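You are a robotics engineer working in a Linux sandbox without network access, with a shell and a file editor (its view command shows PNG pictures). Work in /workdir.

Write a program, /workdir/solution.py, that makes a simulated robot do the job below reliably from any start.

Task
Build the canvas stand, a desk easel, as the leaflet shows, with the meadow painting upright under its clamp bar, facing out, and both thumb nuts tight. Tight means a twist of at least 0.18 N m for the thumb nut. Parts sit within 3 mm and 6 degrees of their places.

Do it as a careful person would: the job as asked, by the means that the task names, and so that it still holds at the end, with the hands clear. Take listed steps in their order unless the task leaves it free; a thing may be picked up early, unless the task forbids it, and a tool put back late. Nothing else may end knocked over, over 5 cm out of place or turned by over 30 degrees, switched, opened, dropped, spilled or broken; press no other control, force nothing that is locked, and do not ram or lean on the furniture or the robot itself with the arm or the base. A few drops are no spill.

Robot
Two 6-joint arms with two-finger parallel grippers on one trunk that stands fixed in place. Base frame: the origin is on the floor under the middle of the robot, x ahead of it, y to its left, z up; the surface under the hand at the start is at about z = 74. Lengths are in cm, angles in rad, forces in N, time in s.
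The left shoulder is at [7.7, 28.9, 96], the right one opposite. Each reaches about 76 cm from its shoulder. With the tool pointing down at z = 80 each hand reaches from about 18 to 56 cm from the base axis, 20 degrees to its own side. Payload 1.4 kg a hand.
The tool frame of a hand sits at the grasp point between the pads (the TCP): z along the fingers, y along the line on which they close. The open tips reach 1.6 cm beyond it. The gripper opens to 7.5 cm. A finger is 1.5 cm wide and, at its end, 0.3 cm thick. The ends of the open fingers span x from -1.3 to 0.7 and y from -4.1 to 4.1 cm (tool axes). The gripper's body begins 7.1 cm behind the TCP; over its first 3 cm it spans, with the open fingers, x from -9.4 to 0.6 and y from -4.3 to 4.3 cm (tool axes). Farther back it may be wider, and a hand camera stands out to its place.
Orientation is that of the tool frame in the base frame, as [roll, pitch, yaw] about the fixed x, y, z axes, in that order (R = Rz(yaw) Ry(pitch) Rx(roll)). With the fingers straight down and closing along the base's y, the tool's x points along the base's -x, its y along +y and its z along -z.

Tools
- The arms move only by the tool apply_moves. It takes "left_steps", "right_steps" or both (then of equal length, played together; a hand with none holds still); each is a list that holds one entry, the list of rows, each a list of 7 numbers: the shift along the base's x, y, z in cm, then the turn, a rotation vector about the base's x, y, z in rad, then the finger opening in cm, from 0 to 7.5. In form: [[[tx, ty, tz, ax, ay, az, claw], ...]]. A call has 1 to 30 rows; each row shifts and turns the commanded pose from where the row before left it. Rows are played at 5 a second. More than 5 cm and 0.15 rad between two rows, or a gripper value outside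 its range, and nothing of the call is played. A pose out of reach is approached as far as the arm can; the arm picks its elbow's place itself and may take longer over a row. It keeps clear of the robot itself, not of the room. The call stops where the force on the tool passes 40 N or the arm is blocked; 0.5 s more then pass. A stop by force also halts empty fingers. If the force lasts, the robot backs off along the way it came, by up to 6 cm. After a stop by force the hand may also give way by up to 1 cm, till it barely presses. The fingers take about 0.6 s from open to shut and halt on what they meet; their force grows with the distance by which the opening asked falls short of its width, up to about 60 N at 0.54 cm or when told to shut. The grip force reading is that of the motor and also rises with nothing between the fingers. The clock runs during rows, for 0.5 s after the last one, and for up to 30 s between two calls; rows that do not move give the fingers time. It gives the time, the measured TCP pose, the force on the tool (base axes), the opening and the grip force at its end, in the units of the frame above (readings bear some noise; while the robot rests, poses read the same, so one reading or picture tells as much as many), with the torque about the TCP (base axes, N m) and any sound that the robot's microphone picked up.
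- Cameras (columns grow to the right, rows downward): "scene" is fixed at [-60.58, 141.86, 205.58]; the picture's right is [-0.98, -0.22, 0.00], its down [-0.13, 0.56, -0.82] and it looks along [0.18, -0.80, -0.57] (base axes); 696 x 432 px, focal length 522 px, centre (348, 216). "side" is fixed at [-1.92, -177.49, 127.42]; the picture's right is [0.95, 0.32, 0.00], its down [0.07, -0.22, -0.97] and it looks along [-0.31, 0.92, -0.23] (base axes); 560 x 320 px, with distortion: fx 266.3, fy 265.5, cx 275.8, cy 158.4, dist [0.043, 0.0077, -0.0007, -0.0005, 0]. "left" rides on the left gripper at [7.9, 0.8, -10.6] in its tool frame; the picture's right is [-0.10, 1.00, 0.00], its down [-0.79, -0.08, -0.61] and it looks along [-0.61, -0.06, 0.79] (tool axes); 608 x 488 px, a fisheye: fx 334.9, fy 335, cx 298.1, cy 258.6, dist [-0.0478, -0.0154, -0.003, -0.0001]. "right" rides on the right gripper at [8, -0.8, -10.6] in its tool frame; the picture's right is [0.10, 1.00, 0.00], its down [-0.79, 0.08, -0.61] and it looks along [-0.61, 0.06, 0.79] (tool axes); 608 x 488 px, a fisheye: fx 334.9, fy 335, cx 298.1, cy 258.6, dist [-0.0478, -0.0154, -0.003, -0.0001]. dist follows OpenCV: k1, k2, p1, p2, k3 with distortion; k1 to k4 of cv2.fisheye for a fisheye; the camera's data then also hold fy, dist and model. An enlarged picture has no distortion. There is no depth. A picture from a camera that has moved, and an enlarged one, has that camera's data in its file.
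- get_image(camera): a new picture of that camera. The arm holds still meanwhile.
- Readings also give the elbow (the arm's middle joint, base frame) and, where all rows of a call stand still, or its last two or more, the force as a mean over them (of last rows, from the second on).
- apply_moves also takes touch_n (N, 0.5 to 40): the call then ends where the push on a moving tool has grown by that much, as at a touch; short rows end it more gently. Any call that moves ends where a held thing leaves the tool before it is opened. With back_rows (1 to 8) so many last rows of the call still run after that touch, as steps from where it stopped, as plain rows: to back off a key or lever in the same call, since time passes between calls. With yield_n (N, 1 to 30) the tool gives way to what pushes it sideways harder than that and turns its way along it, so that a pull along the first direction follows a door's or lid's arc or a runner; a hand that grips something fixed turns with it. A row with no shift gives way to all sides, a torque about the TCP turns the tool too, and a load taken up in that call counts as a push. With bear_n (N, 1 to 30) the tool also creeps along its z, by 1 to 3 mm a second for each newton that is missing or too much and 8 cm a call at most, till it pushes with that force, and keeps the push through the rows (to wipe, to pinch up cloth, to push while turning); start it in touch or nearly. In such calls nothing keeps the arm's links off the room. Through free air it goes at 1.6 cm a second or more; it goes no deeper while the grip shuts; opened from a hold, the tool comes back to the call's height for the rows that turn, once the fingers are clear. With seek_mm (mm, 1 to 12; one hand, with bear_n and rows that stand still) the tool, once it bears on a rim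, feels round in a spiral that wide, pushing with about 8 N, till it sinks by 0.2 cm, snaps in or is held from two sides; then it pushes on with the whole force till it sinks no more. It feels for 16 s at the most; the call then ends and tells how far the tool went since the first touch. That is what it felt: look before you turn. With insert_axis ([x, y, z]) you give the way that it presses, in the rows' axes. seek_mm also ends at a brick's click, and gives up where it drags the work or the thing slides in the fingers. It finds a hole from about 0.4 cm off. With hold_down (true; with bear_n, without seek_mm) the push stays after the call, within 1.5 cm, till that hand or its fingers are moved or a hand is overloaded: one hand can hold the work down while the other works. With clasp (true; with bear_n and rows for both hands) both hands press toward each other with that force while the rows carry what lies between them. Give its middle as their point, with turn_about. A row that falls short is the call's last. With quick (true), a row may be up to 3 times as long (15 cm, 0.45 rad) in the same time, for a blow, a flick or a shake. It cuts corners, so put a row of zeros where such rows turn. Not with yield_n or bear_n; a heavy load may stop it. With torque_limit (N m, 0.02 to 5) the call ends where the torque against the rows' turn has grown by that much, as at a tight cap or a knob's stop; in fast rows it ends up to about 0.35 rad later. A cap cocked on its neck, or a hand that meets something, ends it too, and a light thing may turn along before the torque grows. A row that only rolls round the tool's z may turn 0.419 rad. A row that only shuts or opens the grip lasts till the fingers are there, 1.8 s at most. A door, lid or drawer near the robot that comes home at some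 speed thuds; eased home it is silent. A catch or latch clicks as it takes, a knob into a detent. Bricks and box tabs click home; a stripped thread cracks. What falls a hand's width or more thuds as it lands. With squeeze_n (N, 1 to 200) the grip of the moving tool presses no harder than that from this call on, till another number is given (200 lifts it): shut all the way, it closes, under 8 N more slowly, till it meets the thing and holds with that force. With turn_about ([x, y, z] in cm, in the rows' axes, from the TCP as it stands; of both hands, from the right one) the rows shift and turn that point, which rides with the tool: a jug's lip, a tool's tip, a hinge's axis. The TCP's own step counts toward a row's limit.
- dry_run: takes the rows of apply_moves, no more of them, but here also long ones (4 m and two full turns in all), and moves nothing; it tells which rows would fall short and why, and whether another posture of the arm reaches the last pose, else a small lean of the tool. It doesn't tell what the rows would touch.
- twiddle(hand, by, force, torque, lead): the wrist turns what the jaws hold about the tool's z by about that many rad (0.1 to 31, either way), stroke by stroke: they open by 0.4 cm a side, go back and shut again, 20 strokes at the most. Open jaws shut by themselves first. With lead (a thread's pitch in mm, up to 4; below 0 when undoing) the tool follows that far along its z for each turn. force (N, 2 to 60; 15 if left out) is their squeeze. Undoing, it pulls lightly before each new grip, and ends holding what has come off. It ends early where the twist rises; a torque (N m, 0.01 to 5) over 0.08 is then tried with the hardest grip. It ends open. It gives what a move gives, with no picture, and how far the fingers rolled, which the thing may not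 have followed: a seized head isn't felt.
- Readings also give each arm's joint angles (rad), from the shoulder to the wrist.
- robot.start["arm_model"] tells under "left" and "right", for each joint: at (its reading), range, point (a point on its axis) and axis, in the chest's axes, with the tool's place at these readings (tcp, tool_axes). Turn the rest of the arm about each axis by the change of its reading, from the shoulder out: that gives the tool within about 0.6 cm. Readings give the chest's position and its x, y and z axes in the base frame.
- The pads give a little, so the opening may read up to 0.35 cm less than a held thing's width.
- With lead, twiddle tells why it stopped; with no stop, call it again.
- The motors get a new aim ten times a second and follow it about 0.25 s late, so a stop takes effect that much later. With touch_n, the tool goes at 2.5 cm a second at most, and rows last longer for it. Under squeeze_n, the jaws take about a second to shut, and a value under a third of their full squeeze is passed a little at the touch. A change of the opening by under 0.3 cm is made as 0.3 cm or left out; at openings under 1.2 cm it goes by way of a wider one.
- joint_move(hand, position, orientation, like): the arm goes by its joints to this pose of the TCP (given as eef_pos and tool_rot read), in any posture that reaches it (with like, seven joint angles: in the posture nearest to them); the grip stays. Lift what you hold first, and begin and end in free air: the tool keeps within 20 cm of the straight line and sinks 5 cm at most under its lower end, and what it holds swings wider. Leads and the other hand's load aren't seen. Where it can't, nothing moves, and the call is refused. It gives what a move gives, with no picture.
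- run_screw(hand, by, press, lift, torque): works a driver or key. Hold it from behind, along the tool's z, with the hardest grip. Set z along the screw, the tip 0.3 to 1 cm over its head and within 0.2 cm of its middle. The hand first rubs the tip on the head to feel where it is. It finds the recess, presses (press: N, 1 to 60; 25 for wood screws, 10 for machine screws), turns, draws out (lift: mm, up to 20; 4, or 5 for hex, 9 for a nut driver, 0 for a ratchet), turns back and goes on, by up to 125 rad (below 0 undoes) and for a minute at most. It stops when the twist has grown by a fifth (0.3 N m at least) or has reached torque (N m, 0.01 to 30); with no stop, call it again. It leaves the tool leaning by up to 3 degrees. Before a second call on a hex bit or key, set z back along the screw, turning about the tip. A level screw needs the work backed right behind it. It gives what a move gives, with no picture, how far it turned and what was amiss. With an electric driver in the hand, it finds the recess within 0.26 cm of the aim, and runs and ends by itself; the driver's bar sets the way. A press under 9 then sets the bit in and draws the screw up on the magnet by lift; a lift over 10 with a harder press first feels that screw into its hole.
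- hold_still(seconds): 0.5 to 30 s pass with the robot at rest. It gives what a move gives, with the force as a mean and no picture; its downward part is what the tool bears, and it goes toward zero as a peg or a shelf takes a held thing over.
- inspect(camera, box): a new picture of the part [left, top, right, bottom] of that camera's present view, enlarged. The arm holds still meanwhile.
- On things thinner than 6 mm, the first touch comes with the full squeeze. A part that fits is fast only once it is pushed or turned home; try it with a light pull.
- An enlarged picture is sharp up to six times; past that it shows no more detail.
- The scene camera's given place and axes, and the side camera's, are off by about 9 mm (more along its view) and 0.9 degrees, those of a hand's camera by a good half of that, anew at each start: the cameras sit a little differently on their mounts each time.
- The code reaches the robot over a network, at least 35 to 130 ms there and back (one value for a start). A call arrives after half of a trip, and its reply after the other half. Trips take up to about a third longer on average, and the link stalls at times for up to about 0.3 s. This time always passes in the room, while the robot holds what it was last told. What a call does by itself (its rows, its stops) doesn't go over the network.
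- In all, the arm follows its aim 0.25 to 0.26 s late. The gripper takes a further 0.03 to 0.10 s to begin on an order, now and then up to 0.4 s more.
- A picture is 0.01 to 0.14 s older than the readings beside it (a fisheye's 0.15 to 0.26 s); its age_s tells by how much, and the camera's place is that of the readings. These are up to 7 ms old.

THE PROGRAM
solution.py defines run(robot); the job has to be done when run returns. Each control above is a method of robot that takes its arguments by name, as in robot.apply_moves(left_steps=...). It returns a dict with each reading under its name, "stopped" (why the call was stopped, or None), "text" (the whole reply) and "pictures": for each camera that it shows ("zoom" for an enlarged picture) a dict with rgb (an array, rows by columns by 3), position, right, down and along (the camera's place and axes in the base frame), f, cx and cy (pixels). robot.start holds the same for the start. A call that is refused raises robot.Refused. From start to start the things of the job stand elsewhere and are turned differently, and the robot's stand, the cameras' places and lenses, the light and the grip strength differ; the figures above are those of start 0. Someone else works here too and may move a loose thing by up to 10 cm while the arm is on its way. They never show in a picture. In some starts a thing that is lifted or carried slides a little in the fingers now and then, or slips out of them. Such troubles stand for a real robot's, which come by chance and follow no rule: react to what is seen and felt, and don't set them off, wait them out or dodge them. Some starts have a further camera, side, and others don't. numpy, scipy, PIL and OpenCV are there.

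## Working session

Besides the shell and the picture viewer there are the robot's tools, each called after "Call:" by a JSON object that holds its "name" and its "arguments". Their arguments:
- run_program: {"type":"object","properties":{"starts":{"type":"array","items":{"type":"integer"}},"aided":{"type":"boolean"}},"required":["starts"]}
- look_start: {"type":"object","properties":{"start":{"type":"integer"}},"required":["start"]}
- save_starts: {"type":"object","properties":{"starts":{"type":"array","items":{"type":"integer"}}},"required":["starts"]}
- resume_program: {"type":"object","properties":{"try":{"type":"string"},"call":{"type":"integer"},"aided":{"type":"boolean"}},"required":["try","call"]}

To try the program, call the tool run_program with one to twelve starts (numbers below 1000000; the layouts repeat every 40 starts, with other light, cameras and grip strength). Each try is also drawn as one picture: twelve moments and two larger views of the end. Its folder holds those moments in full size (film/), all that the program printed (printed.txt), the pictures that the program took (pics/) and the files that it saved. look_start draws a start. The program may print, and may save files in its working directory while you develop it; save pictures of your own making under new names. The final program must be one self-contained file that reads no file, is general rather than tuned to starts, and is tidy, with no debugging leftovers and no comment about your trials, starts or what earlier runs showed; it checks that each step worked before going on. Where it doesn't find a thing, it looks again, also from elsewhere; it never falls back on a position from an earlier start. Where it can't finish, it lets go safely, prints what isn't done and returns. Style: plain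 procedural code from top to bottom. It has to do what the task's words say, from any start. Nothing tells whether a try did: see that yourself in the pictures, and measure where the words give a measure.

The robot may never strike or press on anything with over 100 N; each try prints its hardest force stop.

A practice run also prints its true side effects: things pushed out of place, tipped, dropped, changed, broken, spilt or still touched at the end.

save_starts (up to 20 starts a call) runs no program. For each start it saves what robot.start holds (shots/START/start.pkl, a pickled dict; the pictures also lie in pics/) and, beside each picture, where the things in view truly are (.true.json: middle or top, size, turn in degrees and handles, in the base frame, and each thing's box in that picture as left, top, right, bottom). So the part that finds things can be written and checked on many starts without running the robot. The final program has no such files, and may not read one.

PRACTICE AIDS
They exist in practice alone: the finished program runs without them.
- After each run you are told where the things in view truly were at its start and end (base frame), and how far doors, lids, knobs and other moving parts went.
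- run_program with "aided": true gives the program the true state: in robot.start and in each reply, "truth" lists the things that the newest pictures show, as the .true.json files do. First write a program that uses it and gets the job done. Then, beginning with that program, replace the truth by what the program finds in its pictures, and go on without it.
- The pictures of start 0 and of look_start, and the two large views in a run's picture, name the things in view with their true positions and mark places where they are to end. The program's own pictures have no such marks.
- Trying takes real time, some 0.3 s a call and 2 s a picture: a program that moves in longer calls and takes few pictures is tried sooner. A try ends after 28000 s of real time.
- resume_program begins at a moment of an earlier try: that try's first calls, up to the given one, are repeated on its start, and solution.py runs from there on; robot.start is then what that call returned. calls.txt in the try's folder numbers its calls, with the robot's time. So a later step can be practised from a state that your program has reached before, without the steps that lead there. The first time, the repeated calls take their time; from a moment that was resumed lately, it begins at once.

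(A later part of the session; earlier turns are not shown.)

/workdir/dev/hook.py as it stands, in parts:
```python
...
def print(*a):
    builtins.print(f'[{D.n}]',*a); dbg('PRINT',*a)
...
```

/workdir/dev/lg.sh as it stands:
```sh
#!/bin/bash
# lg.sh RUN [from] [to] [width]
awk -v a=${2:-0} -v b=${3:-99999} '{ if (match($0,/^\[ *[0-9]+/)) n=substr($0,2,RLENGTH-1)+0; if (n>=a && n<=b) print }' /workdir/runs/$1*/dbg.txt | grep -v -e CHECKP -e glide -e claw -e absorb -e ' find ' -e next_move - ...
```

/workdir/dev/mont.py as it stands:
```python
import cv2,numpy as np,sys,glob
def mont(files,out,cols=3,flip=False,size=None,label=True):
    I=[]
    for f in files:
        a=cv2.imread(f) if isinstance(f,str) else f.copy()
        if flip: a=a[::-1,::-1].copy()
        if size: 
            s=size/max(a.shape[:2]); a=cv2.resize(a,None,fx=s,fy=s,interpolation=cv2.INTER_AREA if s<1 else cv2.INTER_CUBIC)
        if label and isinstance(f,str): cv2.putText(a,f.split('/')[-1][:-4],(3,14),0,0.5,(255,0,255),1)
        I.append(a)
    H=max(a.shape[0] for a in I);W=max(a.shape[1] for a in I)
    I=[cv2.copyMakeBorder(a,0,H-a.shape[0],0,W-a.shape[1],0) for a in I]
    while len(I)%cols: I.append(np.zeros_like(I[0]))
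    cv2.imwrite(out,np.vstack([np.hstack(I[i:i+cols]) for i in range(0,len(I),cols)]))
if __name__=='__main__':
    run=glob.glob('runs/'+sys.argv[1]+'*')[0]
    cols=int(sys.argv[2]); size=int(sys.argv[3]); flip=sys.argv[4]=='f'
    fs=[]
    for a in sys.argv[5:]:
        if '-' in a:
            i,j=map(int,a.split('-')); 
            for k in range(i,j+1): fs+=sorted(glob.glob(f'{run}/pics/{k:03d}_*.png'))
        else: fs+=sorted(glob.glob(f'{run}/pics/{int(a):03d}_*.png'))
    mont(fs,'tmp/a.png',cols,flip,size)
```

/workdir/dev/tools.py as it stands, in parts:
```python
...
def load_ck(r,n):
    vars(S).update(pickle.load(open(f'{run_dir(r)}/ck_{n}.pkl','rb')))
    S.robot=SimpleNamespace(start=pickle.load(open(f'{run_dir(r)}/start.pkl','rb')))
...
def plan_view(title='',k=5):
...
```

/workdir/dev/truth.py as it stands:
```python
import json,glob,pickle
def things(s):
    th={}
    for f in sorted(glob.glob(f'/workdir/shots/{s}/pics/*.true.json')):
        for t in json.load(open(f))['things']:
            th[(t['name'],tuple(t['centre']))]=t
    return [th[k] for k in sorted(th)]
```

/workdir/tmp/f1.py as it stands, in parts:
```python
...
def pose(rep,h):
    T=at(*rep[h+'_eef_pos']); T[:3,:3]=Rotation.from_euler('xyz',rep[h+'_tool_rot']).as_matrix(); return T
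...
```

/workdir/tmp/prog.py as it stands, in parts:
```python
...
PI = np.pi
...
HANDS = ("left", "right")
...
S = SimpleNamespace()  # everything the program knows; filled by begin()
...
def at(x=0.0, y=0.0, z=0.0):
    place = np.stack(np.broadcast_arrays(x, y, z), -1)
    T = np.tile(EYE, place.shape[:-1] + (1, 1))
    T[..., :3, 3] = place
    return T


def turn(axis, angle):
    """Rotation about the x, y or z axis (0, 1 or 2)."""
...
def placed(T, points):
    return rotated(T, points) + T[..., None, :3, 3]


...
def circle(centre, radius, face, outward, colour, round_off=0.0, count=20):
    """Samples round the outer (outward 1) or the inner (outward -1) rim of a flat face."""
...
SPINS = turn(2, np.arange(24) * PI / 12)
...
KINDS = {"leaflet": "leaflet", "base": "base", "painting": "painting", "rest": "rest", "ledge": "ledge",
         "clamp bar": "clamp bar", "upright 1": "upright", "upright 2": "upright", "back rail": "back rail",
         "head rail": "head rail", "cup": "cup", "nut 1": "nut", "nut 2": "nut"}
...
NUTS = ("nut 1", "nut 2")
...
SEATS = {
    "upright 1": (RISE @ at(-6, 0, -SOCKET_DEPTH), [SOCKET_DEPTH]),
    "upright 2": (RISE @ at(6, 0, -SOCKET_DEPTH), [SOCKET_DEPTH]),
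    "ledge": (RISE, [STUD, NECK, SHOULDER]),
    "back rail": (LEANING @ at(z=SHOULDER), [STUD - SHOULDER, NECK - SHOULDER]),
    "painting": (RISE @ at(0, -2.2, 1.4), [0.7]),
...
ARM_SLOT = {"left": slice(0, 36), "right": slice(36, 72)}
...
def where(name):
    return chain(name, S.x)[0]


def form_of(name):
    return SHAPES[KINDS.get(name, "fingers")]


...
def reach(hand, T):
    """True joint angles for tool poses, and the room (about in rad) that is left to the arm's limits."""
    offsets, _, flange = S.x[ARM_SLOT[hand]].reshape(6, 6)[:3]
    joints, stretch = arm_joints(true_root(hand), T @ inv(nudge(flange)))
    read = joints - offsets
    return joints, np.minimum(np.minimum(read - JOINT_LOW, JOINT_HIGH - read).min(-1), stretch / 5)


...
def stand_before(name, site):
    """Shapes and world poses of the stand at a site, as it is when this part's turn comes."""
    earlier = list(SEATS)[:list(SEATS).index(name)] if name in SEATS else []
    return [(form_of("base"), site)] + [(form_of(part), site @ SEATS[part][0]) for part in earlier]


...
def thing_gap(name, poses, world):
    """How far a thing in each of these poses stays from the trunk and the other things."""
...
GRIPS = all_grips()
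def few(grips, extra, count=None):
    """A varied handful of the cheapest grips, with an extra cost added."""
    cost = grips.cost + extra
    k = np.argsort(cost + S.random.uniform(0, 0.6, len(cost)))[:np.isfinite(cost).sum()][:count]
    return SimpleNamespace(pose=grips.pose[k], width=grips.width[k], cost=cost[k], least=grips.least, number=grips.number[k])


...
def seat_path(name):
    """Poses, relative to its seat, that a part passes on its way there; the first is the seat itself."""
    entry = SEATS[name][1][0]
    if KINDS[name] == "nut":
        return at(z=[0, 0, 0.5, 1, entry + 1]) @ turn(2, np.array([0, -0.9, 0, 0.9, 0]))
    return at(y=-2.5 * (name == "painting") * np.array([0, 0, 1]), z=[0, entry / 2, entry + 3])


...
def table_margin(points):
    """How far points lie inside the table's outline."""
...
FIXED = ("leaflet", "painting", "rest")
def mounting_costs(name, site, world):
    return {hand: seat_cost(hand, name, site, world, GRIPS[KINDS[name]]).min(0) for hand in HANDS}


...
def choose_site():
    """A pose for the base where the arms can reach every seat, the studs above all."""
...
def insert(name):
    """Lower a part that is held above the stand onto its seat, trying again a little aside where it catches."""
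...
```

```bash
cd /workdir; grep -v -e ' find ' runs/023_start14/dbg.txt | cut -c1-330 | head -60; cat > tmp/p7.py <<'E'
import sys; sys.path.insert(0,'/workdir/dev')
from tools import *
ims=[]
for r,n in (('023_start14',32),('023_start15',62)):
    load_ck(r,n); im=plan_view(r,6); k=6
    good=S.floor[(S.grey_votes>0.1)]
    for p in good: cv2.circle(im,(int((65-p[1])*k),int((95-p[0])*k)),1,(255,0,0),-1)
    ims.append(im)
cv2.imwrite('/workdir/tmp/a.png',np.hstack(ims))
E
python3 tmp/p7.py
```

```text
[   0    0.0] CHECKPOINT survey  
[   0    0.0] > survey 
[   5    9.1] absorb left   0.0s
[   5    9.1]   discover leaflet [0.37 0.96] 
[   5    9.1]   discover base [0.55 0.84] base:(0.1,-0.3,-0.0)
[   5    9.1]   discover painting [0.79 0.77] painting:(-0.2,-0.3,-0.0)
[   5    9.1]   discover ledge [0.37 0.9 ] ledge:(0.3,0.2,0.0)
[   5    9.1]   discover clamp bar [0.46 0.81] clamp bar:(-0.2,-0.3,-0.0)
[   5    9.1]   discover upright 1 [0.88 0.93] upright 1:(0.1,0.1,-0.0)
[   5    9.1]   discover upright 2 [0.77 0.94] upright 2:(0.0,0.1,-0.0)
[   5    9.1]   discover back rail [0.49 0.91] back rail:(0.1,-0.1,-0.0)
[   5    9.1]   discover head rail [0.45 0.84] head rail:(-0.2,-0.5,-0.0)
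[   5    9.1]   discover cup [0.3  0.21] 
[   5    9.1]   discover nut 1 [0.78 0.81] nut 1:(0.1,0.3,-0.0)
[   5    9.1]   discover nut 2 [0.56 0.85] nut 2:(-0.0,-0.2,-0.0)
[   7   19.3] absorb left  leaflet=0.96/0.44 base=0.78/0.26 painting=0.93/0.32 rest=0.76/0.32 ledge=0.97/0.24 clamp bar=0.88/0.31 upright 1=0.66/0.30 upright 2=0.70/0.32 back rail=0.85/0.31 head rail=0.71/0.34 nut 2=0.79/0.28 1.1s
[   7   19.3]   discover cup [0.3  0.01] 
[   7   19.3]   discover nut 1 [0.13 0.  ] nut 1:(0.5,-0.1,-0.0)
[   9   23.8] absorb left  leaflet=0.82/0.27 base=0.85/0.33 painting=0.93/0.40 rest=0.79/0.41 ledge=0.94/0.26 clamp bar=0.88/0.40 upright 1=0.91/0.29 upright 2=0.90/0.29 back rail=0.91/0.37 head rail=0.74/0.46 nut 1=0.89/0.30 nut 2=0.82/0.41 0.3s
[   9   23.8]   discover cup [0.55 0.89] cup:(0.7,-0.0,-0.0)
[  11   29.1] absorb left  leaflet=0.83/0.22 base=0.76/0.09 painting=0.82/0.12 rest=0.53/0.09 clamp bar=0.86/0.21 upright 1=0.61/0.08 upright 2=0.93/0.10 back rail=0.86/0.23 head rail=0.72/0.36 nut 1=0.86/0.14 nut 2=0.89/0.05 0.3s
[  11   29.1]   discover cup [0.38 0.04] cup:(0.7,-0.1,-0.0)
[  13   33.8] absorb left  leaflet=0.81/0.18 base=0.74/0.26 painting=0.89/0.22 rest=0.67/0.25 clamp bar=0.90/0.27 upright 1=0.73/0.24 upright 2=0.78/0.23 back rail=0.82/0.28 head rail=0.92/0.30 0.3s
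[  13   33.8]   discover cup [0.34 0.  ] cup:(0.7,-0.1,-0.0)
[  15   38.2] absorb left  leaflet=0.96/0.32 base=0.76/0.34 painting=0.86/0.44 rest=0.62/0.44 ledge=0.95/0.19 upright 1=0.91/0.28 upright 2=0.74/0.26 nut 2=0.89/0.36 cup=0.79/0.19 0.3s
[  17   43.1] absorb left  leaflet=0.92/0.16 base=0.81/0.15 painting=0.89/0.14 rest=0.59/0.14 clamp bar=0.82/0.14 upright 1=0.60/0.15 upright 2=0.88/0.16 back rail=0.97/0.15 head rail=0.69/0.13 nut 1=0.73/0.16 nut 2=0.72/0.13 0.3s
[  20   51.0] absorb right  leaflet=0.96/2.84 base=0.80/1.41 painting=0.88/1.79 rest=0.80/1.81 ledge=0.93/2.83 clamp bar=0.92/1.12 upright 1=0.95/1.67 upright 2=0.95/1.86 back rail=0.95/0.72 head rail=0.88/1.21 nut 1=0.70/1.28 nut 2=0.75/1.97 cup=0.66/2.32 1.3s
[  22   55.3] absorb right  leaflet=0.97/0.42 base=0.77/0.41 painting=0.92/0.43 rest=0.71/0.44 ledge=0.90/0.54 clamp bar=0.95/0.43 upright 1=0.93/0.45 upright 2=0.85/0.46 back rail=0.86/0.39 head rail=0.97/0.41 nut 1=0.79/0.42 nut 2=0.77/0.46 cup=0.57/0.49 1.3s
[  24   59.4] absorb right  leaflet=0.94/0.17 base=0.80/0.17 painting=0.90/0.12 rest=0.69/0.15 ledge=0.87/0.17 clamp bar=0.92/0.16 upright 1=0.77/0.17 upright 2=0.91/0.17 back rail=0.93/0.16 head rail=0.89/0.16 nut 1=0.85/0.18 nut 2=0.80/0.13 0.3s
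[  26   64.1] absorb right  leaflet=0.92/0.45 base=0.80/0.29 painting=0.92/0.40 rest=0.74/0.42 ledge=0.93/0.28 upright 1=0.95/0.27 upright 2=0.91/0.26 back rail=0.96/0.24 nut 1=0.82/0.25 nut 2=0.89/0.42 cup=0.64/0.25 0.3s
[  28   68.3] absorb right  leaflet=0.89/0.41 base=0.83/0.33 painting=0.89/0.33 rest=0.84/0.34 ledge=0.95/0.40 clamp bar=0.76/0.30 upright 1=0.83/0.34 upright 2=0.93/0.35 back rail=0.81/0.29 nut 2=0.89/0.38 cup=0.80/0.36 0.3s
[  30   72.2] absorb right  leaflet=0.88/0.17 base=0.74/0.15 painting=0.83/0.17 rest=0.76/0.17 clamp bar=0.97/0.15 upright 1=0.65/0.15 back rail=0.97/0.14 head rail=0.96/0.15 nut 2=0.89/0.18 0.3s
[  32   77.1] absorb right  leaflet=0.96/0.19 base=0.77/0.20 painting=0.93/0.23 rest=0.78/0.23 ledge=0.89/0.14 clamp bar=0.86/0.22 upright 1=0.89/0.17 upright 2=0.94/0.17 back rail=0.94/0.20 nut 1=0.85/0.17 nut 2=0.76/0.20 cup=0.47/0.15 0.3s
[  32   77.1] < survey   63.4s
[  32   77.1] CHECKPOINT place_base  base:(0.3,-0.3,-0.0) painting:(0.1,-0.6,-0.1) ledge:(0.7,-0.0,-0.0) clamp bar:(-0.1,-0.4,-0.0) upright 1:(0.3,-0.1,-0.1) upright 2:(0.3,-0.1,-0.1) back rail:(0.1,-0.2,0.0) head rail:(-0.3,-0.5,0.0) nut 1:(0.2,0.1,0.0) nut 2:(0.2,-0.5,-0.1) cup:(0.5,0.1,0.0)
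[  32   77.1] > place_base 
[  32   77.1] > choose_site 
[  32   77.1] < choose_site  TROUBLE there is no room to build the stand within reach
[  32   77.1] < place_base  TROUBLE there is no room to build the stand within reach
[  32   77.1] PRINT Setback: there is no room to build the stand within reach.
[  32   77.1] CHECKPOINT place_base  base:(0.3,-0.3,-0.0) painting:(0.1,-0.6,-0.1) ledge:(0.7,-0.0,-0.0) clamp bar:(-0.1,-0.4,-0.0) upright 1:(0.3,-0.1,-0.1) upright 2:(0.3,-0.1,-0.1) back rail:(0.1,-0.2,0.0) head rail:(-0.3,-0.5,0.0) nut 1:(0.2,0.1,0.0) nut 2:(0.2,-0.5,-0.1) cup:(0.5,0.1,0.0)
[  32   77.1] > place_base 
[  32   77.1] > choose_site 
[  32   77.1] < choose_site  TROUBLE there is no room to build the stand within reach
[  32   77.1] < place_base  TROUBLE there is no room to build the stand within reach
[  32   77.1] PRINT Setback: there is no room to build the stand within reach.
[  32   77.1] CHECKPOINT place_base  base:(0.3,-0.3,-0.0) painting:(0.1,-0.6,-0.1) ledge:(0.7,-0.0,-0.0) clamp bar:(-0.1,-0.4,-0.0) upright 1:(0.3,-0.1,-0.1) upright 2:(0.3,-0.1,-0.1) back rail:(0.1,-0.2,0.0) head rail:(-0.3,-0.5,0.0) nut 1:(0.2,0.1,0.0) nut 2:(0.2,-0.5,-0.1) cup:(0.5,0.1,0.0)
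[  32   77.1] > place_base 
[  32   77.1] > choose_site 
[  32   77.1] < choose_site  TROUBLE there is no room to build the stand within reach
[  32   77.1] < place_base  TROUBLE there is no room to build the stand within reach
[  32   77.1] PRINT Setback: there is no room to build the stand within reach.
[  32   77.1] CHECKPOINT place_base  base:(0.3,-0.3,-0.0) painting:(0.1,-0.6,-0.1) ledge:(0.7,-0.0,-0.0) clamp bar:(-0.1,-0.4,-0.0) upright 1:(0.3,-0.1,-0.1) upright 2:(0.3,-0.1,-0.1) back rail:(0.1,-0.2,0.0) head rail:(-0.3,-0.5,0.0) nut 1:(0.2,0.1,0.0) nut 2:(0.2,-0.5,-0.1) cup:(0.5,0.1,0.0)
[  32   77.1] > place_base 
[  32   77.1] > choose_site 
[  32   77.1] < choose_site  TROUBLE there is no room to build the stand within reach
[  32   77.1] < place_base  TROUBLE there is no room to build the stand within reach
[  32   77.1] PRINT Setback: there is no room to build the stand within reach.
[  32   77.1] CHECKPOINT place_base  base:(0.3,-0.3,-0.0) painting:(0.1,-0.6,-0.1) ledge:(0.7,-0.0,-0.0) clamp bar:(-0.1,-0.4,-0.0) upright 1:(0.3,-0.1,-0.1) upright 2:(0.3,-0.1,-0.1) back rail:(0.1,-0.2,0.0) head rail:(-0.3,-0.5,0.0) nut 1:(0.2,0.1,0.0) nut 2:(0.2,-0.5,-0.1) cup:(0.5,0.1,0.0)
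[  32   77.1] > place_base 
```

View /workdir/tmp/a.png

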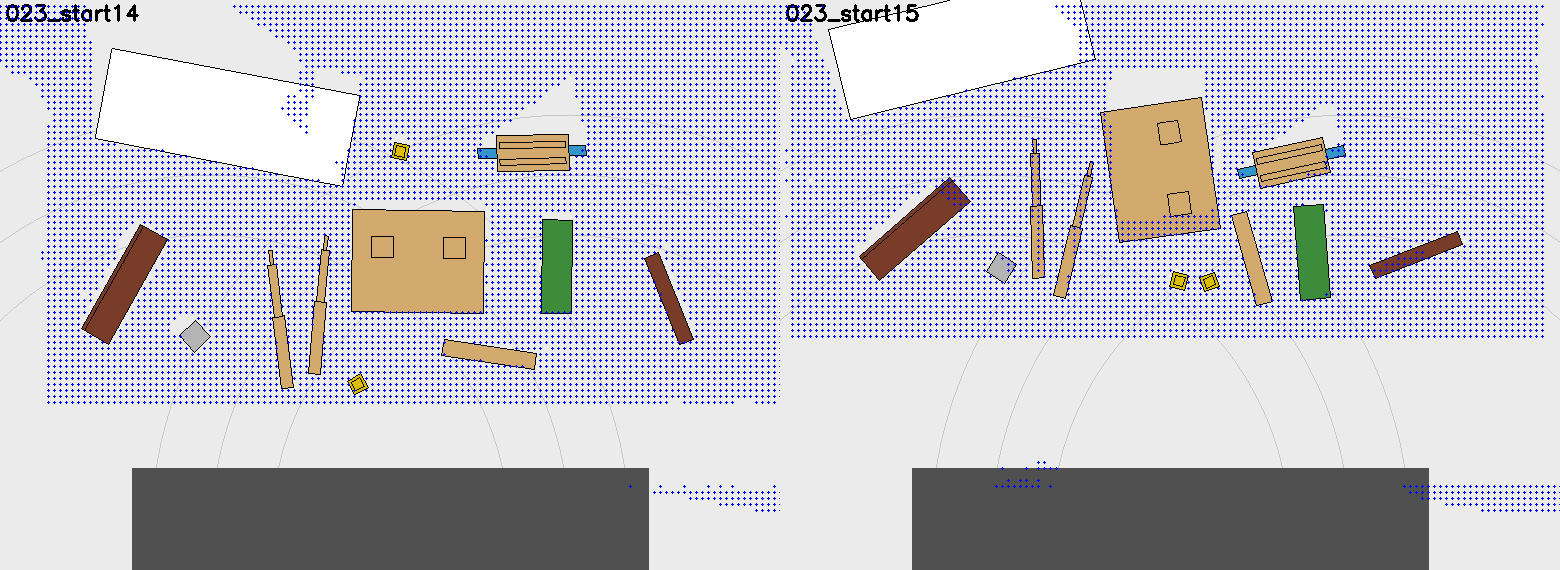

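```bash
cd /workdir; cat > tmp/p8.py <<'E'
import sys; sys.path.insert(0,'/workdir/dev')
from tools import *
load_ck(sys.argv[1],int(sys.argv[2]))
print({h:np.degrees(S.x[ARM_SLOT[h]][:6]).round(1) for h in HANDS})
axial = few(GRIPS["nut"], np.where(GRIPS["nut"].pose[:, 2, 2] < -0.99, 0, np.inf), 1)
print(axial.pose.round(2), (GRIPS["nut"].pose[:, 2, 2] < -0.99).sum())
for side in (1,-1):
  for sw in (-0.12,0.12,0.4):
    print(side,sw)
    for x in np.arange(36,54,3.):
        print(x,' '.join('%5.2f'%min(reach(HANDS[side<0],(at(x,side*y,74)@turn(2,PI/2-side*sw)@SEATS[n][0]@seat_path(n))[None]@SPINS[:,None]@axial.pose[0])[1].min(1).max() for n in NUTS) for y in np.arange(6,36,4)))
try: print(choose_site())
except Trouble as e: print(e)
E
python3 tmp/p8.py 023_start14 32
```

```text
{'left': array([-0.7,  0.3, -0.8, -1. ,  0.8, -0.6]), 'right': array([-0.5,  0.2, -0.3,  0.4, -0.5,  2. ])}
[[[ 1.  0.  0. -0.]
  [ 0. -1.  0.  0.]
  [ 0.  0. -1.  2.]
  [ 0.  0.  0.  1.]]] 2
1 -0.12
36.0  0.01  0.10  0.15  0.17  0.20  0.21  0.21  0.22
39.0 -0.04  0.07  0.13  0.18  0.20  0.22  0.23  0.24
42.0 -0.11  0.04  0.11  0.17  0.19  0.22  0.23  0.25
45.0 -0.25 -0.03  0.06  0.13  0.18  0.20  0.22  0.24
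48.0 -0.45 -0.24  0.00  0.10  0.14  0.17  0.20  0.21
51.0 -0.62 -0.34 -0.22  0.01  0.08  0.12  0.17  0.17
1 0.12
36.0  0.12  0.17  0.19  0.21  0.22  0.22  0.22  0.21
39.0  0.09  0.17  0.20  0.22  0.23  0.24  0.23  0.22
42.0  0.05  0.13  0.19  0.21  0.23  0.24  0.23  0.22
45.0  0.01  0.11  0.16  0.19  0.23  0.24  0.23  0.21
48.0 -0.16  0.04  0.11  0.16  0.21  0.22  0.20  0.18
51.0 -0.35 -0.11  0.05  0.13  0.16  0.17  0.16  0.12
1 0.4
36.0  0.20  0.22  0.24  0.24  0.22  0.21  0.19  0.17
39.0  0.19  0.22  0.24  0.24  0.23  0.22  0.20  0.17
42.0  0.16  0.21  0.23  0.24  0.22  0.21  0.19  0.16
45.0  0.14  0.19  0.21  0.22  0.20  0.19  0.16  0.14
48.0  0.08  0.14  0.18  0.18  0.17  0.16  0.12  0.10
51.0 -0.05  0.07  0.13  0.12  0.13  0.10  0.07  0.02
-1 -0.12
36.0  0.06  0.14  0.17  0.21  0.23  0.24  0.24  0.25
39.0  0.03  0.12  0.17  0.21  0.23  0.25  0.26  0.27
42.0 -0.04  0.07  0.15  0.19  0.23  0.25  0.27  0.27
45.0 -0.23  0.02  0.12  0.16  0.21  0.23  0.26  0.27
48.0 -0.33 -0.11  0.06  0.12  0.18  0.20  0.24  0.24
51.0 -0.62 -0.32 -0.13  0.05  0.13  0.16  0.20  0.20
-1 0.12
36.0  0.16  0.21  0.23  0.25  0.25  0.25  0.25  0.24
39.0  0.14  0.19  0.23  0.25  0.26  0.27  0.26  0.25
42.0  0.12  0.17  0.22  0.25  0.27  0.27  0.26  0.25
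45.0  0.06  0.14  0.19  0.23  0.26  0.27  0.25  0.24
48.0 -0.08  0.09  0.15  0.20  0.23  0.25  0.23  0.20
51.0 -0.29 -0.05  0.08  0.16  0.18  0.21  0.18  0.15
-1 0.4
36.0  0.24  0.25  0.27  0.26  0.25  0.23  0.22  0.20
39.0  0.22  0.25  0.27  0.27  0.26  0.24  0.23  0.20
42.0  0.20  0.25  0.26  0.26  0.25  0.24  0.22  0.19
45.0  0.17  0.22  0.25  0.24  0.23  0.22  0.19  0.16
48.0  0.12  0.17  0.21  0.21  0.20  0.18  0.14  0.11
51.0 -0.00  0.11  0.15  0.14  0.14  0.13  0.07  0.02
there is no room to build the stand within reach
```

```bash
cd /workdir; cat > tmp/p8.py <<'E'
import sys; sys.path.insert(0,'/workdir/dev')
from tools import *
load_ck(sys.argv[1],int(sys.argv[2]))
fixed = [(form_of(name), where(name)) for name in FIXED if name in S.things]
for x,y,sw in ((39,-28,0.12),(41,-12,0.25),(41,-20,0.12),(41,20,0.12),(39,28,-0.12),(44,20,0.12)):
    site=at(x,y,74)@turn(2,PI/2-np.sign(y)*sw); out=[]
    for name in SEATS:
        world = fixed[:1 if name == "painting" else 3] + stand_before(name, site)
        w=mounting_costs(name,site,world); out.append('%s %.1f/%.1f'%(name[:4],*[(w[h]+GRIPS[KINDS[name]].cost).min() for h in HANDS]))
    print(x,y,sw,thing_gap('base',site[None],fixed),table_margin(placed(site, form_of("base").skin[::3])).min(),out)
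E
python3 tmp/p8.py 023_start14 32;python3 tmp/p8.py 023_start15 62
```

```text
39 -28 0.12 [4.] 1.293169786675879 ['upri 0.4/0.4', 'upri 0.3/0.4', 'ledg 1.6/inf', 'back 0.6/1.9', 'pain inf/0.7', 'clam 0.9/0.7', 'head 0.4/0.7', 'nut  inf/inf', 'nut  inf/inf', 'cup 0.5/0.4']
41 -12 0.25 [4.] 2.096238486647323 ['upri 0.3/0.4', 'upri 0.3/0.4', 'ledg 1.6/inf', 'back 0.7/1.3', 'pain 0.5/0.6', 'clam 0.4/0.5', 'head 0.4/0.6', 'nut  inf/inf', 'nut  inf/inf', 'cup 0.5/0.5']
41 -20 0.12 [4.] 3.293169786675879 ['upri 0.3/0.4', 'upri 0.3/0.4', 'ledg 1.6/inf', 'back 0.7/1.8', 'pain 1.6/0.7', 'clam 0.6/0.6', 'head 0.4/0.6', 'nut  inf/inf', 'nut  inf/inf', 'cup 0.5/0.5']
41 20 0.12 [4.] 3.2931697866758753 ['upri 0.4/0.3', 'upri 0.4/inf', 'ledg inf/1.6', 'back 1.8/0.7', 'pain 0.7/1.0', 'clam 0.7/0.5', 'head 0.7/0.4', 'nut  inf/inf', 'nut  inf/inf', 'cup 0.4/inf']
39 28 -0.12 [4.] 1.293169786675879 ['upri 0.4/0.3', 'upri 0.4/inf', 'ledg inf/1.6', 'back 1.9/0.9', 'pain 0.7/inf', 'clam 0.7/0.9', 'head 0.7/0.4', 'nut  inf/inf', 'nut  inf/inf', 'cup 0.4/inf']
44 20 0.12 [4.] 6.293169786675875 ['upri 0.4/0.3', 'upri 0.4/inf', 'ledg inf/1.6', 'back 1.8/0.8', 'pain 0.7/inf', 'clam 0.7/0.8', 'head 0.7/0.4', 'nut  inf/inf', 'nut  inf/inf', 'cup 0.5/inf']
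39 -28 0.12 [4.] -9.706830213324121 ['upri 0.4/0.4', 'upri 0.3/0.4', 'ledg 1.5/inf', 'back 0.6/2.1', 'pain inf/0.7', 'clam 0.9/0.7', 'head 0.4/0.7', 'nut  inf/inf', 'nut  inf/inf', 'cup 0.5/0.4']
41 -12 0.25 [4.] -8.903761513352677 ['upri 0.3/0.4', 'upri 0.3/0.4', 'ledg 1.6/inf', 'back 0.6/1.6', 'pain 0.5/0.6', 'clam 0.4/0.6', 'head 0.4/0.6', 'nut  inf/inf', 'nut  inf/inf', 'cup 0.5/0.5']
41 -20 0.12 [4.] -7.706830213324121 ['upri 0.3/0.4', 'upri 0.3/0.4', 'ledg 1.5/inf', 'back 0.6/1.9', 'pain inf/0.7', 'clam 0.6/0.7', 'head 0.4/0.7', 'nut  inf/inf', 'nut  inf/inf', 'cup 0.5/0.5']
41 20 0.12 [4.] -7.706830213324125 ['upri 0.4/0.3', 'upri 0.4/inf', 'ledg inf/1.6', 'back 1.8/0.8', 'pain 0.7/0.8', 'clam 0.7/0.5', 'head 0.7/0.4', 'nut  1.1/inf', 'nut  inf/inf', 'cup 0.5/inf']
39 28 -0.12 [4.] -9.706830213324121 ['upri 0.4/0.3', 'upri 0.4/inf', 'ledg inf/1.6', 'back 2.0/0.9', 'pain 0.7/inf', 'clam 0.7/0.9', 'head 0.7/0.4', 'nut  1.1/inf', 'nut  inf/inf', 'cup 0.4/inf']
44 20 0.12 [4.] -4.706830213324125 ['upri 0.4/0.3', 'upri 0.4/inf', 'ledg inf/1.6', 'back 1.8/0.9', 'pain 0.7/inf', 'clam 0.7/0.6', 'head 0.7/0.4', 'nut  1.1/inf', 'nut  inf/inf', 'cup 0.5/inf']
```

```bash
cd /workdir; dev/lg.sh 023_start15 313 445 170; dev/lg.sh 023_start15 570 712 190 | grep -v '  discover'
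```

```text
[ 313  551.6] < view   4.7s
[ 313  551.6] < confirm upright 2 0.0 True 4.7s
[ 313  551.6] < mount upright 2  98.9s
[ 313  551.6] > mount ledge
[ 313  551.6] > take left ledge
[ 325  568.8] > hand_over ledge
[ 329  580.6] < mount ledge TROUBLE no free way was found for the right hand
[ 329  580.6] PRINT Setback: no free way was found for the right hand.
[ 330  586.7] > mount ledge
[ 330  586.7] > hand_over ledge
[ 349  628.8] < post_watcher ledge True 5.8s
[ 353  633.0]    line_up [-0.16  0.23 20.39 -0.2   0.22 21.28]
[ 354  636.7]    line_up [ 0.06 -0.15 20.73  0.05 -0.21 21.2 ]
[ 355  637.8]    line_up [ 0.04 -0.02 20.2   0.04 -0.04 20.29]
[ 356  638.8]    line_up [ 0.02 -0.02 19.89  0.02  0.01 19.84]
[ 357  640.2]    sink 19.47 lag -0.22 push -1.3 [-0.02  0.05 19.26 -0.02  0.06 19.23] [4.0, 3.2, 0.1]
[ 358  641.3]    sink 19.07 lag -0.21 push -1.0 [-0.01  0.11 18.87 -0.01  0.11 18.84] [3.4, 1.2, 0.3]
[ 359  642.5]    sink 18.67 lag -0.0 push -0.8 [-0.04  0.01 18.67 -0.04 -0.02 18.66] [-0.3, 0.5, -0.2]
[ 360  643.7]    sink 17.45 lag 0.87 push 0.1 [ 0.42 -0.07 18.16  0.41 -0.02 18.48] [-3.5, -2.2, 0.1]
[ 361  644.9]    sink 17.05 lag 1.14 push 2.0 [ 0.51 -0.24 17.96  0.51 -0.17 18.42] [0.9, 0.7, 2.9]
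[ 364  645.8]    after sink [ 0.35 -0.1  17.84  0.34  0.16 17.31]
[ 366  651.2]    sink 17.15 lag 0.13 push -1.3 [-0.06 -0.04 17.28 -0.06 -0.09 17.27] [0.6, 1.7, 0.1]
[ 367  652.4]    sink 16.75 lag 0.44 push -0.2 [-0.05 -0.18 17.17 -0.06 -0.24 17.21] [-2.5, -1.3, 0.7]
[ 368  653.5]    sink 16.35 lag 0.75 push 1.2 [ 0.09 -0.24 17.01  0.09 -0.24 17.19] [-1.1, 0.0, 2.3]
[ 369  655.5]    sink 13.35 lag 1.5 push 0.9 [ 0.39 -0.34 14.64  0.39 -0.28 15.07] [-0.8, 0.3, 2.1]
[ 372  656.4]    after sink [ 0.39 -0.15 14.99  0.13  0.2  17.45]
[ 377  662.1]    line_up [-0.22 -0.19 17.9  -0.23 -0.58 17.67]
[ 378  665.2]    line_up [-0.11 -0.05 17.66 -0.11 -0.2  17.49]
[ 379  666.1]    line_up [-0.01  0.14 17.51 -0.01  0.17 17.48]
[ 380  667.1]    line_up [-0.08  0.05 17.49 -0.08  0.08 17.45]
[ 381  668.2]    sink 17.07 lag 0.18 push 0.5 [ 0.3  -0.07 17.16  0.3  -0.07 17.35] [2.9, 1.6, 0.8]
[ 382  669.4]    sink 16.67 lag 0.56 push 2.4 [ 0.48 -0.07 17.08  0.48 -0.02 17.39] [1.2, 2.3, 2.5]
[ 383  670.5]    sink 16.27 lag 0.71 push 3.2 [ 0.55 -0.07 16.79  0.54 -0.   17.18] [2.3, 0.8, 3.5]
[ 386  671.5]    after sink [ 0.42 -0.06 16.82  0.4   0.22 17.37]
[ 391  675.1]    line_up [ 0.09 -0.12 17.78  0.09 -0.28 17.66]
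[ 392  678.0]    line_up [-0.02  0.1  17.4  -0.03 -0.01 17.24]
[ 393  679.4]    sink 16.92 lag 0.2 push 0.1 [-0.04 -0.13 17.12 -0.04 -0.16 17.11] [1.7, 1.8, 0.0]
[ 394  680.5]    sink 16.52 lag 0.24 push 0.5 [-0.07 -0.1  16.77 -0.07 -0.15 16.76] [1.0, 1.8, 0.3]
[ 395  681.7]    sink 16.12 lag 0.23 push 0.9 [ 0.03 -0.09 16.34  0.03 -0.05 16.37] [-2.7, -2.9, 0.1]
[ 396  683.6]    sink 13.12 lag 0.3 push 1.6 [-0.03 -0.14 13.41 -0.03 -0.11 13.43] [-1.2, -0.6, 1.1]
[ 397  685.6]    sink 10.12 lag 0.39 push 1.3 [ 0.11 -0.06 10.49  0.11 -0.01 10.52] [-0.5, 0.5, 0.9]
[ 398  686.9]    sink 8.75 lag 0.32 push 0.3 [ 0.19 -0.05  9.07  0.19 -0.02  9.08] [-0.9, 0.2, -0.2]
[ 399  688.0]    sink 8.35 lag 0.44 push 0.6 [ 0.1  -0.17  8.77  0.1  -0.13  8.81] [-0.1, -0.8, 0.3]
[ 400  689.2]    sink 7.95 lag 0.39 push 0.2 [ 0.16 -0.16  8.31  0.16 -0.11  8.38] [-2.8, -2.4, -0.6]
[ 401  690.3]    sink 7.55 lag 0.87 push 2.5 [ 0.32 -0.25  8.31  0.32 -0.15  8.53] [-2.4, -0.6, 1.8]
[ 404  691.3]    after sink [ 0.34 -0.09  8.52  0.33 -0.11  8.81]
[ 409  693.9]    line_up [ 0.08 -0.09  9.26  0.08 -0.09  9.29]
[ 410  696.8]    line_up [-0.02  0.07  9.08 -0.02  0.08  9.07]
[ 411  697.8]    line_up [-0.04  0.01  9.06 -0.04  0.02  9.06]
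[ 412  698.7]    line_up [-0.04  0.02  9.07 -0.04  0.02  9.07]
[ 413  699.7]    line_up [-0.01  0.02  8.89 -0.01  0.04  8.88]
[ 414  700.9]    sink 8.48 lag 0.03 push 0.8 [0.14 0.05 8.51 0.14 0.05 8.51] [-0.4, 0.6, 0.7]
[ 415  702.0]    sink 8.08 lag 0.35 push 1.1 [ 0.25 -0.16  8.38  0.25 -0.16  8.48] [-1.5, -1.1, 0.8]
[ 416  703.2]    sink 7.68 lag 0.68 push 4.0 [ 0.38 -0.19  8.26  0.38 -0.14  8.48] [-1.8, -1.7, 3.7]
[ 419  704.1]    after sink [ 0.35 -0.09  8.46  0.35 -0.08  8.72]
[ 424  706.6]    line_up [ 0.1  -0.09  8.96  0.1  -0.06  8.91]
[ 425  709.8]    sink 8.53 lag 0.01 push -2.0 [-0.2  -0.08  8.57 -0.2  -0.09  8.53] [3.0, 3.0, -0.9]
[ 426  710.9]    sink 8.13 lag 0.27 push 0.3 [-0.25 -0.18  8.42 -0.25 -0.22  8.4 ] [-0.6, -0.4, 0.9]
[ 427  712.1]    sink 7.73 lag 0.28 push -0.1 [-0.2  -0.11  8.02 -0.2  -0.13  8.02] [0.4, -0.1, 0.6]
[ 428  713.2]    sink 7.33 lag 0.04 push -1.1 [-0.26 -0.1   7.4  -0.26 -0.13  7.35] [-1.3, -1.7, -0.7]
[ 429  715.2]    sink 4.33 lag 0.16 push -0.7 [-0.29 -0.28  4.53 -0.29 -0.31  4.46] [0.0, 0.1, -0.1]
[ 430  717.1]    sink 1.33 lag 0.34 push -0.1 [-0.23 -0.2   1.69 -0.23 -0.25  1.65] [-0.8, 0.4, 0.4]
[ 431  718.3]    sink 0.35 lag 0.23 push 0.2 [-0.2  -0.11  0.58 -0.2  -0.14  0.57] [-1.4, -0.5, 0.6]
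[ 432  719.5]    sink -0.05 lag 0.35 push -0.0 [-0.18 -0.15  0.29 -0.18 -0.17  0.3 ] [-0.8, 0.1, 0.5]
[ 433  720.6]    sink -0.45 lag 0.64 push 2.7 [-0.1  -0.1   0.13 -0.1  -0.09  0.24] [-4.0, -1.7, 2.7]
[ 434  721.6]    sink -0.5 lag 0.74 push 3.2 [-0.07 -0.15  0.18 -0.07 -0.14  0.3 ] [-3.4, -3.6, 3.3]
[ 437  722.5]    after sink [-0.04 -0.11  0.35 -0.04 -0.03  0.39]
[ 440  727.4] < mount ledge  232.5s
[ 440  727.4] > mount back rail
[ 440  727.4] > take right back rail 335
[ 570  947.2] < mount painting  195.6s
[ 570  947.2] > mount clamp bar
[ 570  947.2] > take right clamp bar 344
[ 585  978.7] < post_watcher clamp bar True 5.5s
[ 589  982.2]    line_up [-0.16  0.2   6.6  -0.16  0.23  6.48]
[ 590  984.3]    line_up [0.01 0.26 6.46 0.01 0.32 6.43]
[ 591  985.2]    line_up [ 0.   -0.08  6.65  0.   -0.07  6.68]
[ 592  986.2]    line_up [-0.02  0.09  6.04 -0.02  0.11  6.02]
[ 593  987.4]    sink 5.63 lag 0.33 push -0.1 [ 0.12 -0.03  5.94  0.12 -0.02  5.98] [1.2, 3.0, 0.9]
[ 594  988.5]    sink 5.23 lag 0.08 push -0.4 [0.04 0.1  5.32 0.04 0.11 5.3 ] [3.3, 3.0, 1.0]
[ 595  989.7]    sink 4.83 lag 0.1 push 0.1 [ 0.05  0.01  4.94  0.05 -0.    4.92] [3.7, 2.4, 1.6]
[ 596  990.8]    sink 3.75 lag 0.03 push -1.1 [ 0.06  0.02  3.81  0.06 -0.    3.76] [3.4, 4.1, 0.3]
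[ 597  992.0]    sink 3.35 lag 0.01 push -0.6 [-0.02 -0.05  3.38 -0.02 -0.09  3.33] [3.4, 4.4, 0.8]
[ 598  993.1]    sink 2.95 lag 0.01 push -0.4 [0.01 0.05 2.98 0.01 0.03 2.95] [3.7, 4.4, 1.1]
[ 599  994.3]    sink 2.55 lag 0.36 push 1.0 [ 0.22 -0.01  2.87  0.22 -0.    2.95] [2.1, 3.2, 2.2]
[ 600  995.9] STOPPED apply_moves stopped in row 3 (right hand): the force on the tool changed by as much as was asked; the commanded pose now lies on the row's line, as far along as the too
[ 603  996.9]    after sink [ 0.59 -0.13  2.79  0.58 -0.24  2.33]
[ 605 1002.0]    sink 2.39 lag 0.4 push 0.1 [ 0.16 -0.06  2.71  0.16 -0.06  2.87] [1.6, 2.0, 3.3]
[ 606 1003.6]    sink 0.35 lag 2.47 push 11.4 [ 0.88 -0.21  2.41  0.85 -0.02  3.23] [-2.1, -3.7, 14.0]
[ 609 1004.8]    after sink [ 0.57 -0.37  2.89  0.52  0.08  3.88]
[ 614 1008.7]    line_up [-0.23  0.06  3.15 -0.25 -0.15  3.79]
[ 615 1012.9]    line_up [ 0.11 -0.01  3.68  0.11 -0.1   3.87]
[ 616 1013.8]    line_up [0.06 0.06 3.78 0.06 0.05 3.86]
[ 617 1015.0]    sink 3.42 lag -0.07 push -0.0 [-0.05  0.14  3.4  -0.05  0.18  3.3 ] [-3.3, -3.9, -1.8]
[ 618 1016.1]    sink 3.02 lag -0.0 push 1.1 [-0.06  0.2   3.09 -0.06  0.28  2.95] [0.4, -0.2, 0.1]
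[ 619 1017.3]    sink 2.62 lag 0.13 push 2.4 [0.24 0.16 2.75 0.24 0.27 2.76] [1.8, 1.8, 1.7]
[ 620 1018.9]    sink 0.35 lag 1.15 push 9.5 [ 0.49 -0.12  1.36  0.49 -0.06  1.63] [0.4, -1.8, 8.7]
[ 623 1019.9]    after sink [ 0.41 -0.15  1.69  0.34 -0.05  2.95]
[ 628 1025.0]    line_up [-0.18 -0.04  4.12 -0.18 -0.1   4.03]
[ 629 1027.7]    line_up [-0.09  0.12  3.89 -0.09  0.1   3.76]
[ 630 1028.7]    line_up [-0.18  0.01  3.52 -0.18 -0.01  3.39]
[ 631 1029.6]    line_up [0.04 0.13 3.47 0.04 0.16 3.46]
[ 632 1030.6]    line_up [-0.01  0.03  3.41 -0.01  0.05  3.39]
[ 633 1032.0]    sink 3.0 lag 0.08 push 1.0 [ 0.05 -0.05  3.08  0.05 -0.05  3.08] [4.7, 5.0, 0.7]
[ 634 1033.2]    sink 2.6 lag 0.38 push 2.7 [ 0.22 -0.15  2.93  0.22 -0.16  3.04] [3.3, 4.0, 2.2]
[ 635 1034.8] STOPPED apply_moves stopped in row 4 (right hand): the force on the tool changed by as much as was asked; the commanded pose now lies on the row's line, as far along as the too
[ 638 1035.9]    after sink [ 0.56 -0.06  2.98  0.55 -0.01  3.62]
[ 643 1039.9]    line_up [-0.19 -0.19  4.05 -0.19 -0.2   3.94]
[ 644 1042.8]    line_up [-0.21  0.13  3.69 -0.22  0.15  3.49]
[ 645 1043.9]    line_up [0.06 0.14 3.4  0.06 0.17 3.34]
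[ 646 1044.9]    line_up [-0.09  0.    3.43 -0.09  0.01  3.4 ]
[ 647 1046.3]    sink 3.02 lag 0.29 push -0.6 [ 0.11 -0.04  3.31  0.11 -0.03  3.31] [1.9, 2.1, -0.1]
[ 648 1047.4]    sink 2.62 lag 0.43 push 0.9 [ 0.31 -0.06  3.01  0.31 -0.03  3.09] [3.0, 2.7, 1.6]
[ 649 1049.1] STOPPED apply_moves stopped in row 4 (right hand): the force on the tool changed by as much as was asked; the commanded pose now lies on the row's line, as far along as the too
[ 652 1050.1]    after sink [ 0.59 -0.03  2.98  0.57 -0.02  3.55]
[ 657 1054.0]    line_up [-0.07 -0.21  4.13 -0.07 -0.27  4.03]
[ 658 1056.9]    line_up [-0.1   0.18  3.59 -0.11  0.23  3.39]
[ 659 1058.0]    line_up [-0.07  0.05  3.55 -0.07  0.07  3.47]
[ 660 1060.4]    sink 3.11 lag 0.07 push 0.3 [-0.17  0.    3.21 -0.17  0.01  3.17] [3.1, 2.9, 0.8]
[ 661 1061.5]    sink 2.71 lag 0.16 push 2.2 [ 0.01 -0.    2.84  0.01 -0.    2.91] [3.6, 4.6, 2.9]
[ 662 1062.7]    sink 2.31 lag 0.53 push 2.4 [ 0.17 -0.03  2.74  0.17 -0.02  2.94] [2.4, 3.1, 2.8]
[ 663 1064.3]    sink 0.35 lag 1.3 push 7.6 [ 0.28 -0.09  1.47  0.27 -0.08  1.83] [3.4, 2.0, 8.3]
[ 666 1065.3]    after sink [ 0.34 -0.22  1.71  0.27 -0.12  3.03]
[ 667 1069.8] < mount clamp bar TROUBLE the right hand cannot reach there
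[ 667 1069.8] PRINT Setback: the right hand cannot reach there.
[ 667 1069.8] > mount clamp bar
[ 667 1069.8] > hand_over clamp bar
[ 687 1110.7] < post_watcher clamp bar True 7.4s
[ 691 1112.4]    line_up [0.   0.22 6.85 0.   0.24 6.86]
[ 692 1114.5]    line_up [ 0.04 -0.04  6.61  0.04 -0.06  6.62]
[ 693 1115.4]    line_up [ 0.03 -0.04  6.17  0.03 -0.04  6.19]
[ 694 1116.6]    sink 5.78 lag 0.12 push 0.7 [0.03 0.05 5.88 0.03 0.05 5.91] [2.4, 0.6, 0.9]
[ 695 1117.8]    sink 5.38 lag 0.17 push 0.8 [-0.01 -0.03  5.56 -0.01 -0.03  5.54] [0.2, -0.4, 0.5]
[ 696 1118.9]    sink 4.98 lag 0.16 push 1.2 [-0.06 -0.08  5.15 -0.06 -0.1   5.13] [-0.3, -0.2, 0.8]
[ 697 1120.2]    sink 3.75 lag 0.26 push 1.4 [-0.01 -0.19  4.02 -0.01 -0.19  4.  ] [-0.2, -0.4, 1.0]
[ 698 1121.3]    sink 3.35 lag 0.13 push 1.1 [-0.07 -0.13  3.49 -0.07 -0.15  3.47] [-0.4, 0.4, 0.7]
[ 699 1122.5]    sink 2.95 lag 0.09 push 1.6 [-0.05 -0.12  3.05 -0.05 -0.13  3.03] [0.3, 0.2, 1.4]
[ 700 1123.6]    sink 2.55 lag 0.08 push 1.0 [ 0.02 -0.05  2.64  0.02 -0.03  2.62] [-0.2, -0.6, 0.6]
[ 701 1125.3]    sink 0.35 lag 0.14 push 1.3 [-0.05 -0.06  0.5  -0.05 -0.07  0.47] [-0.8, 1.0, 0.8]
[ 702 1126.4]    sink -0.05 lag 0.13 push 0.7 [ 0.04 -0.06  0.09  0.04 -0.05  0.07] [-1.3, -0.2, 0.1]
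[ 703 1127.6]    sink -0.45 lag 0.46 push 8.8 [ 0.01 -0.3   0.03  0.01 -0.29 -0.01] [0.4, 2.7, 8.7]
[ 706 1128.5]    after sink [ 0.14 -0.42 -0.01  0.14 -0.38  0.08]
[ 709 1133.1] < mount clamp bar  79.8s
[ 709 1133.1] > mount head rail
[ 709 1133.1] > take right head rail
```

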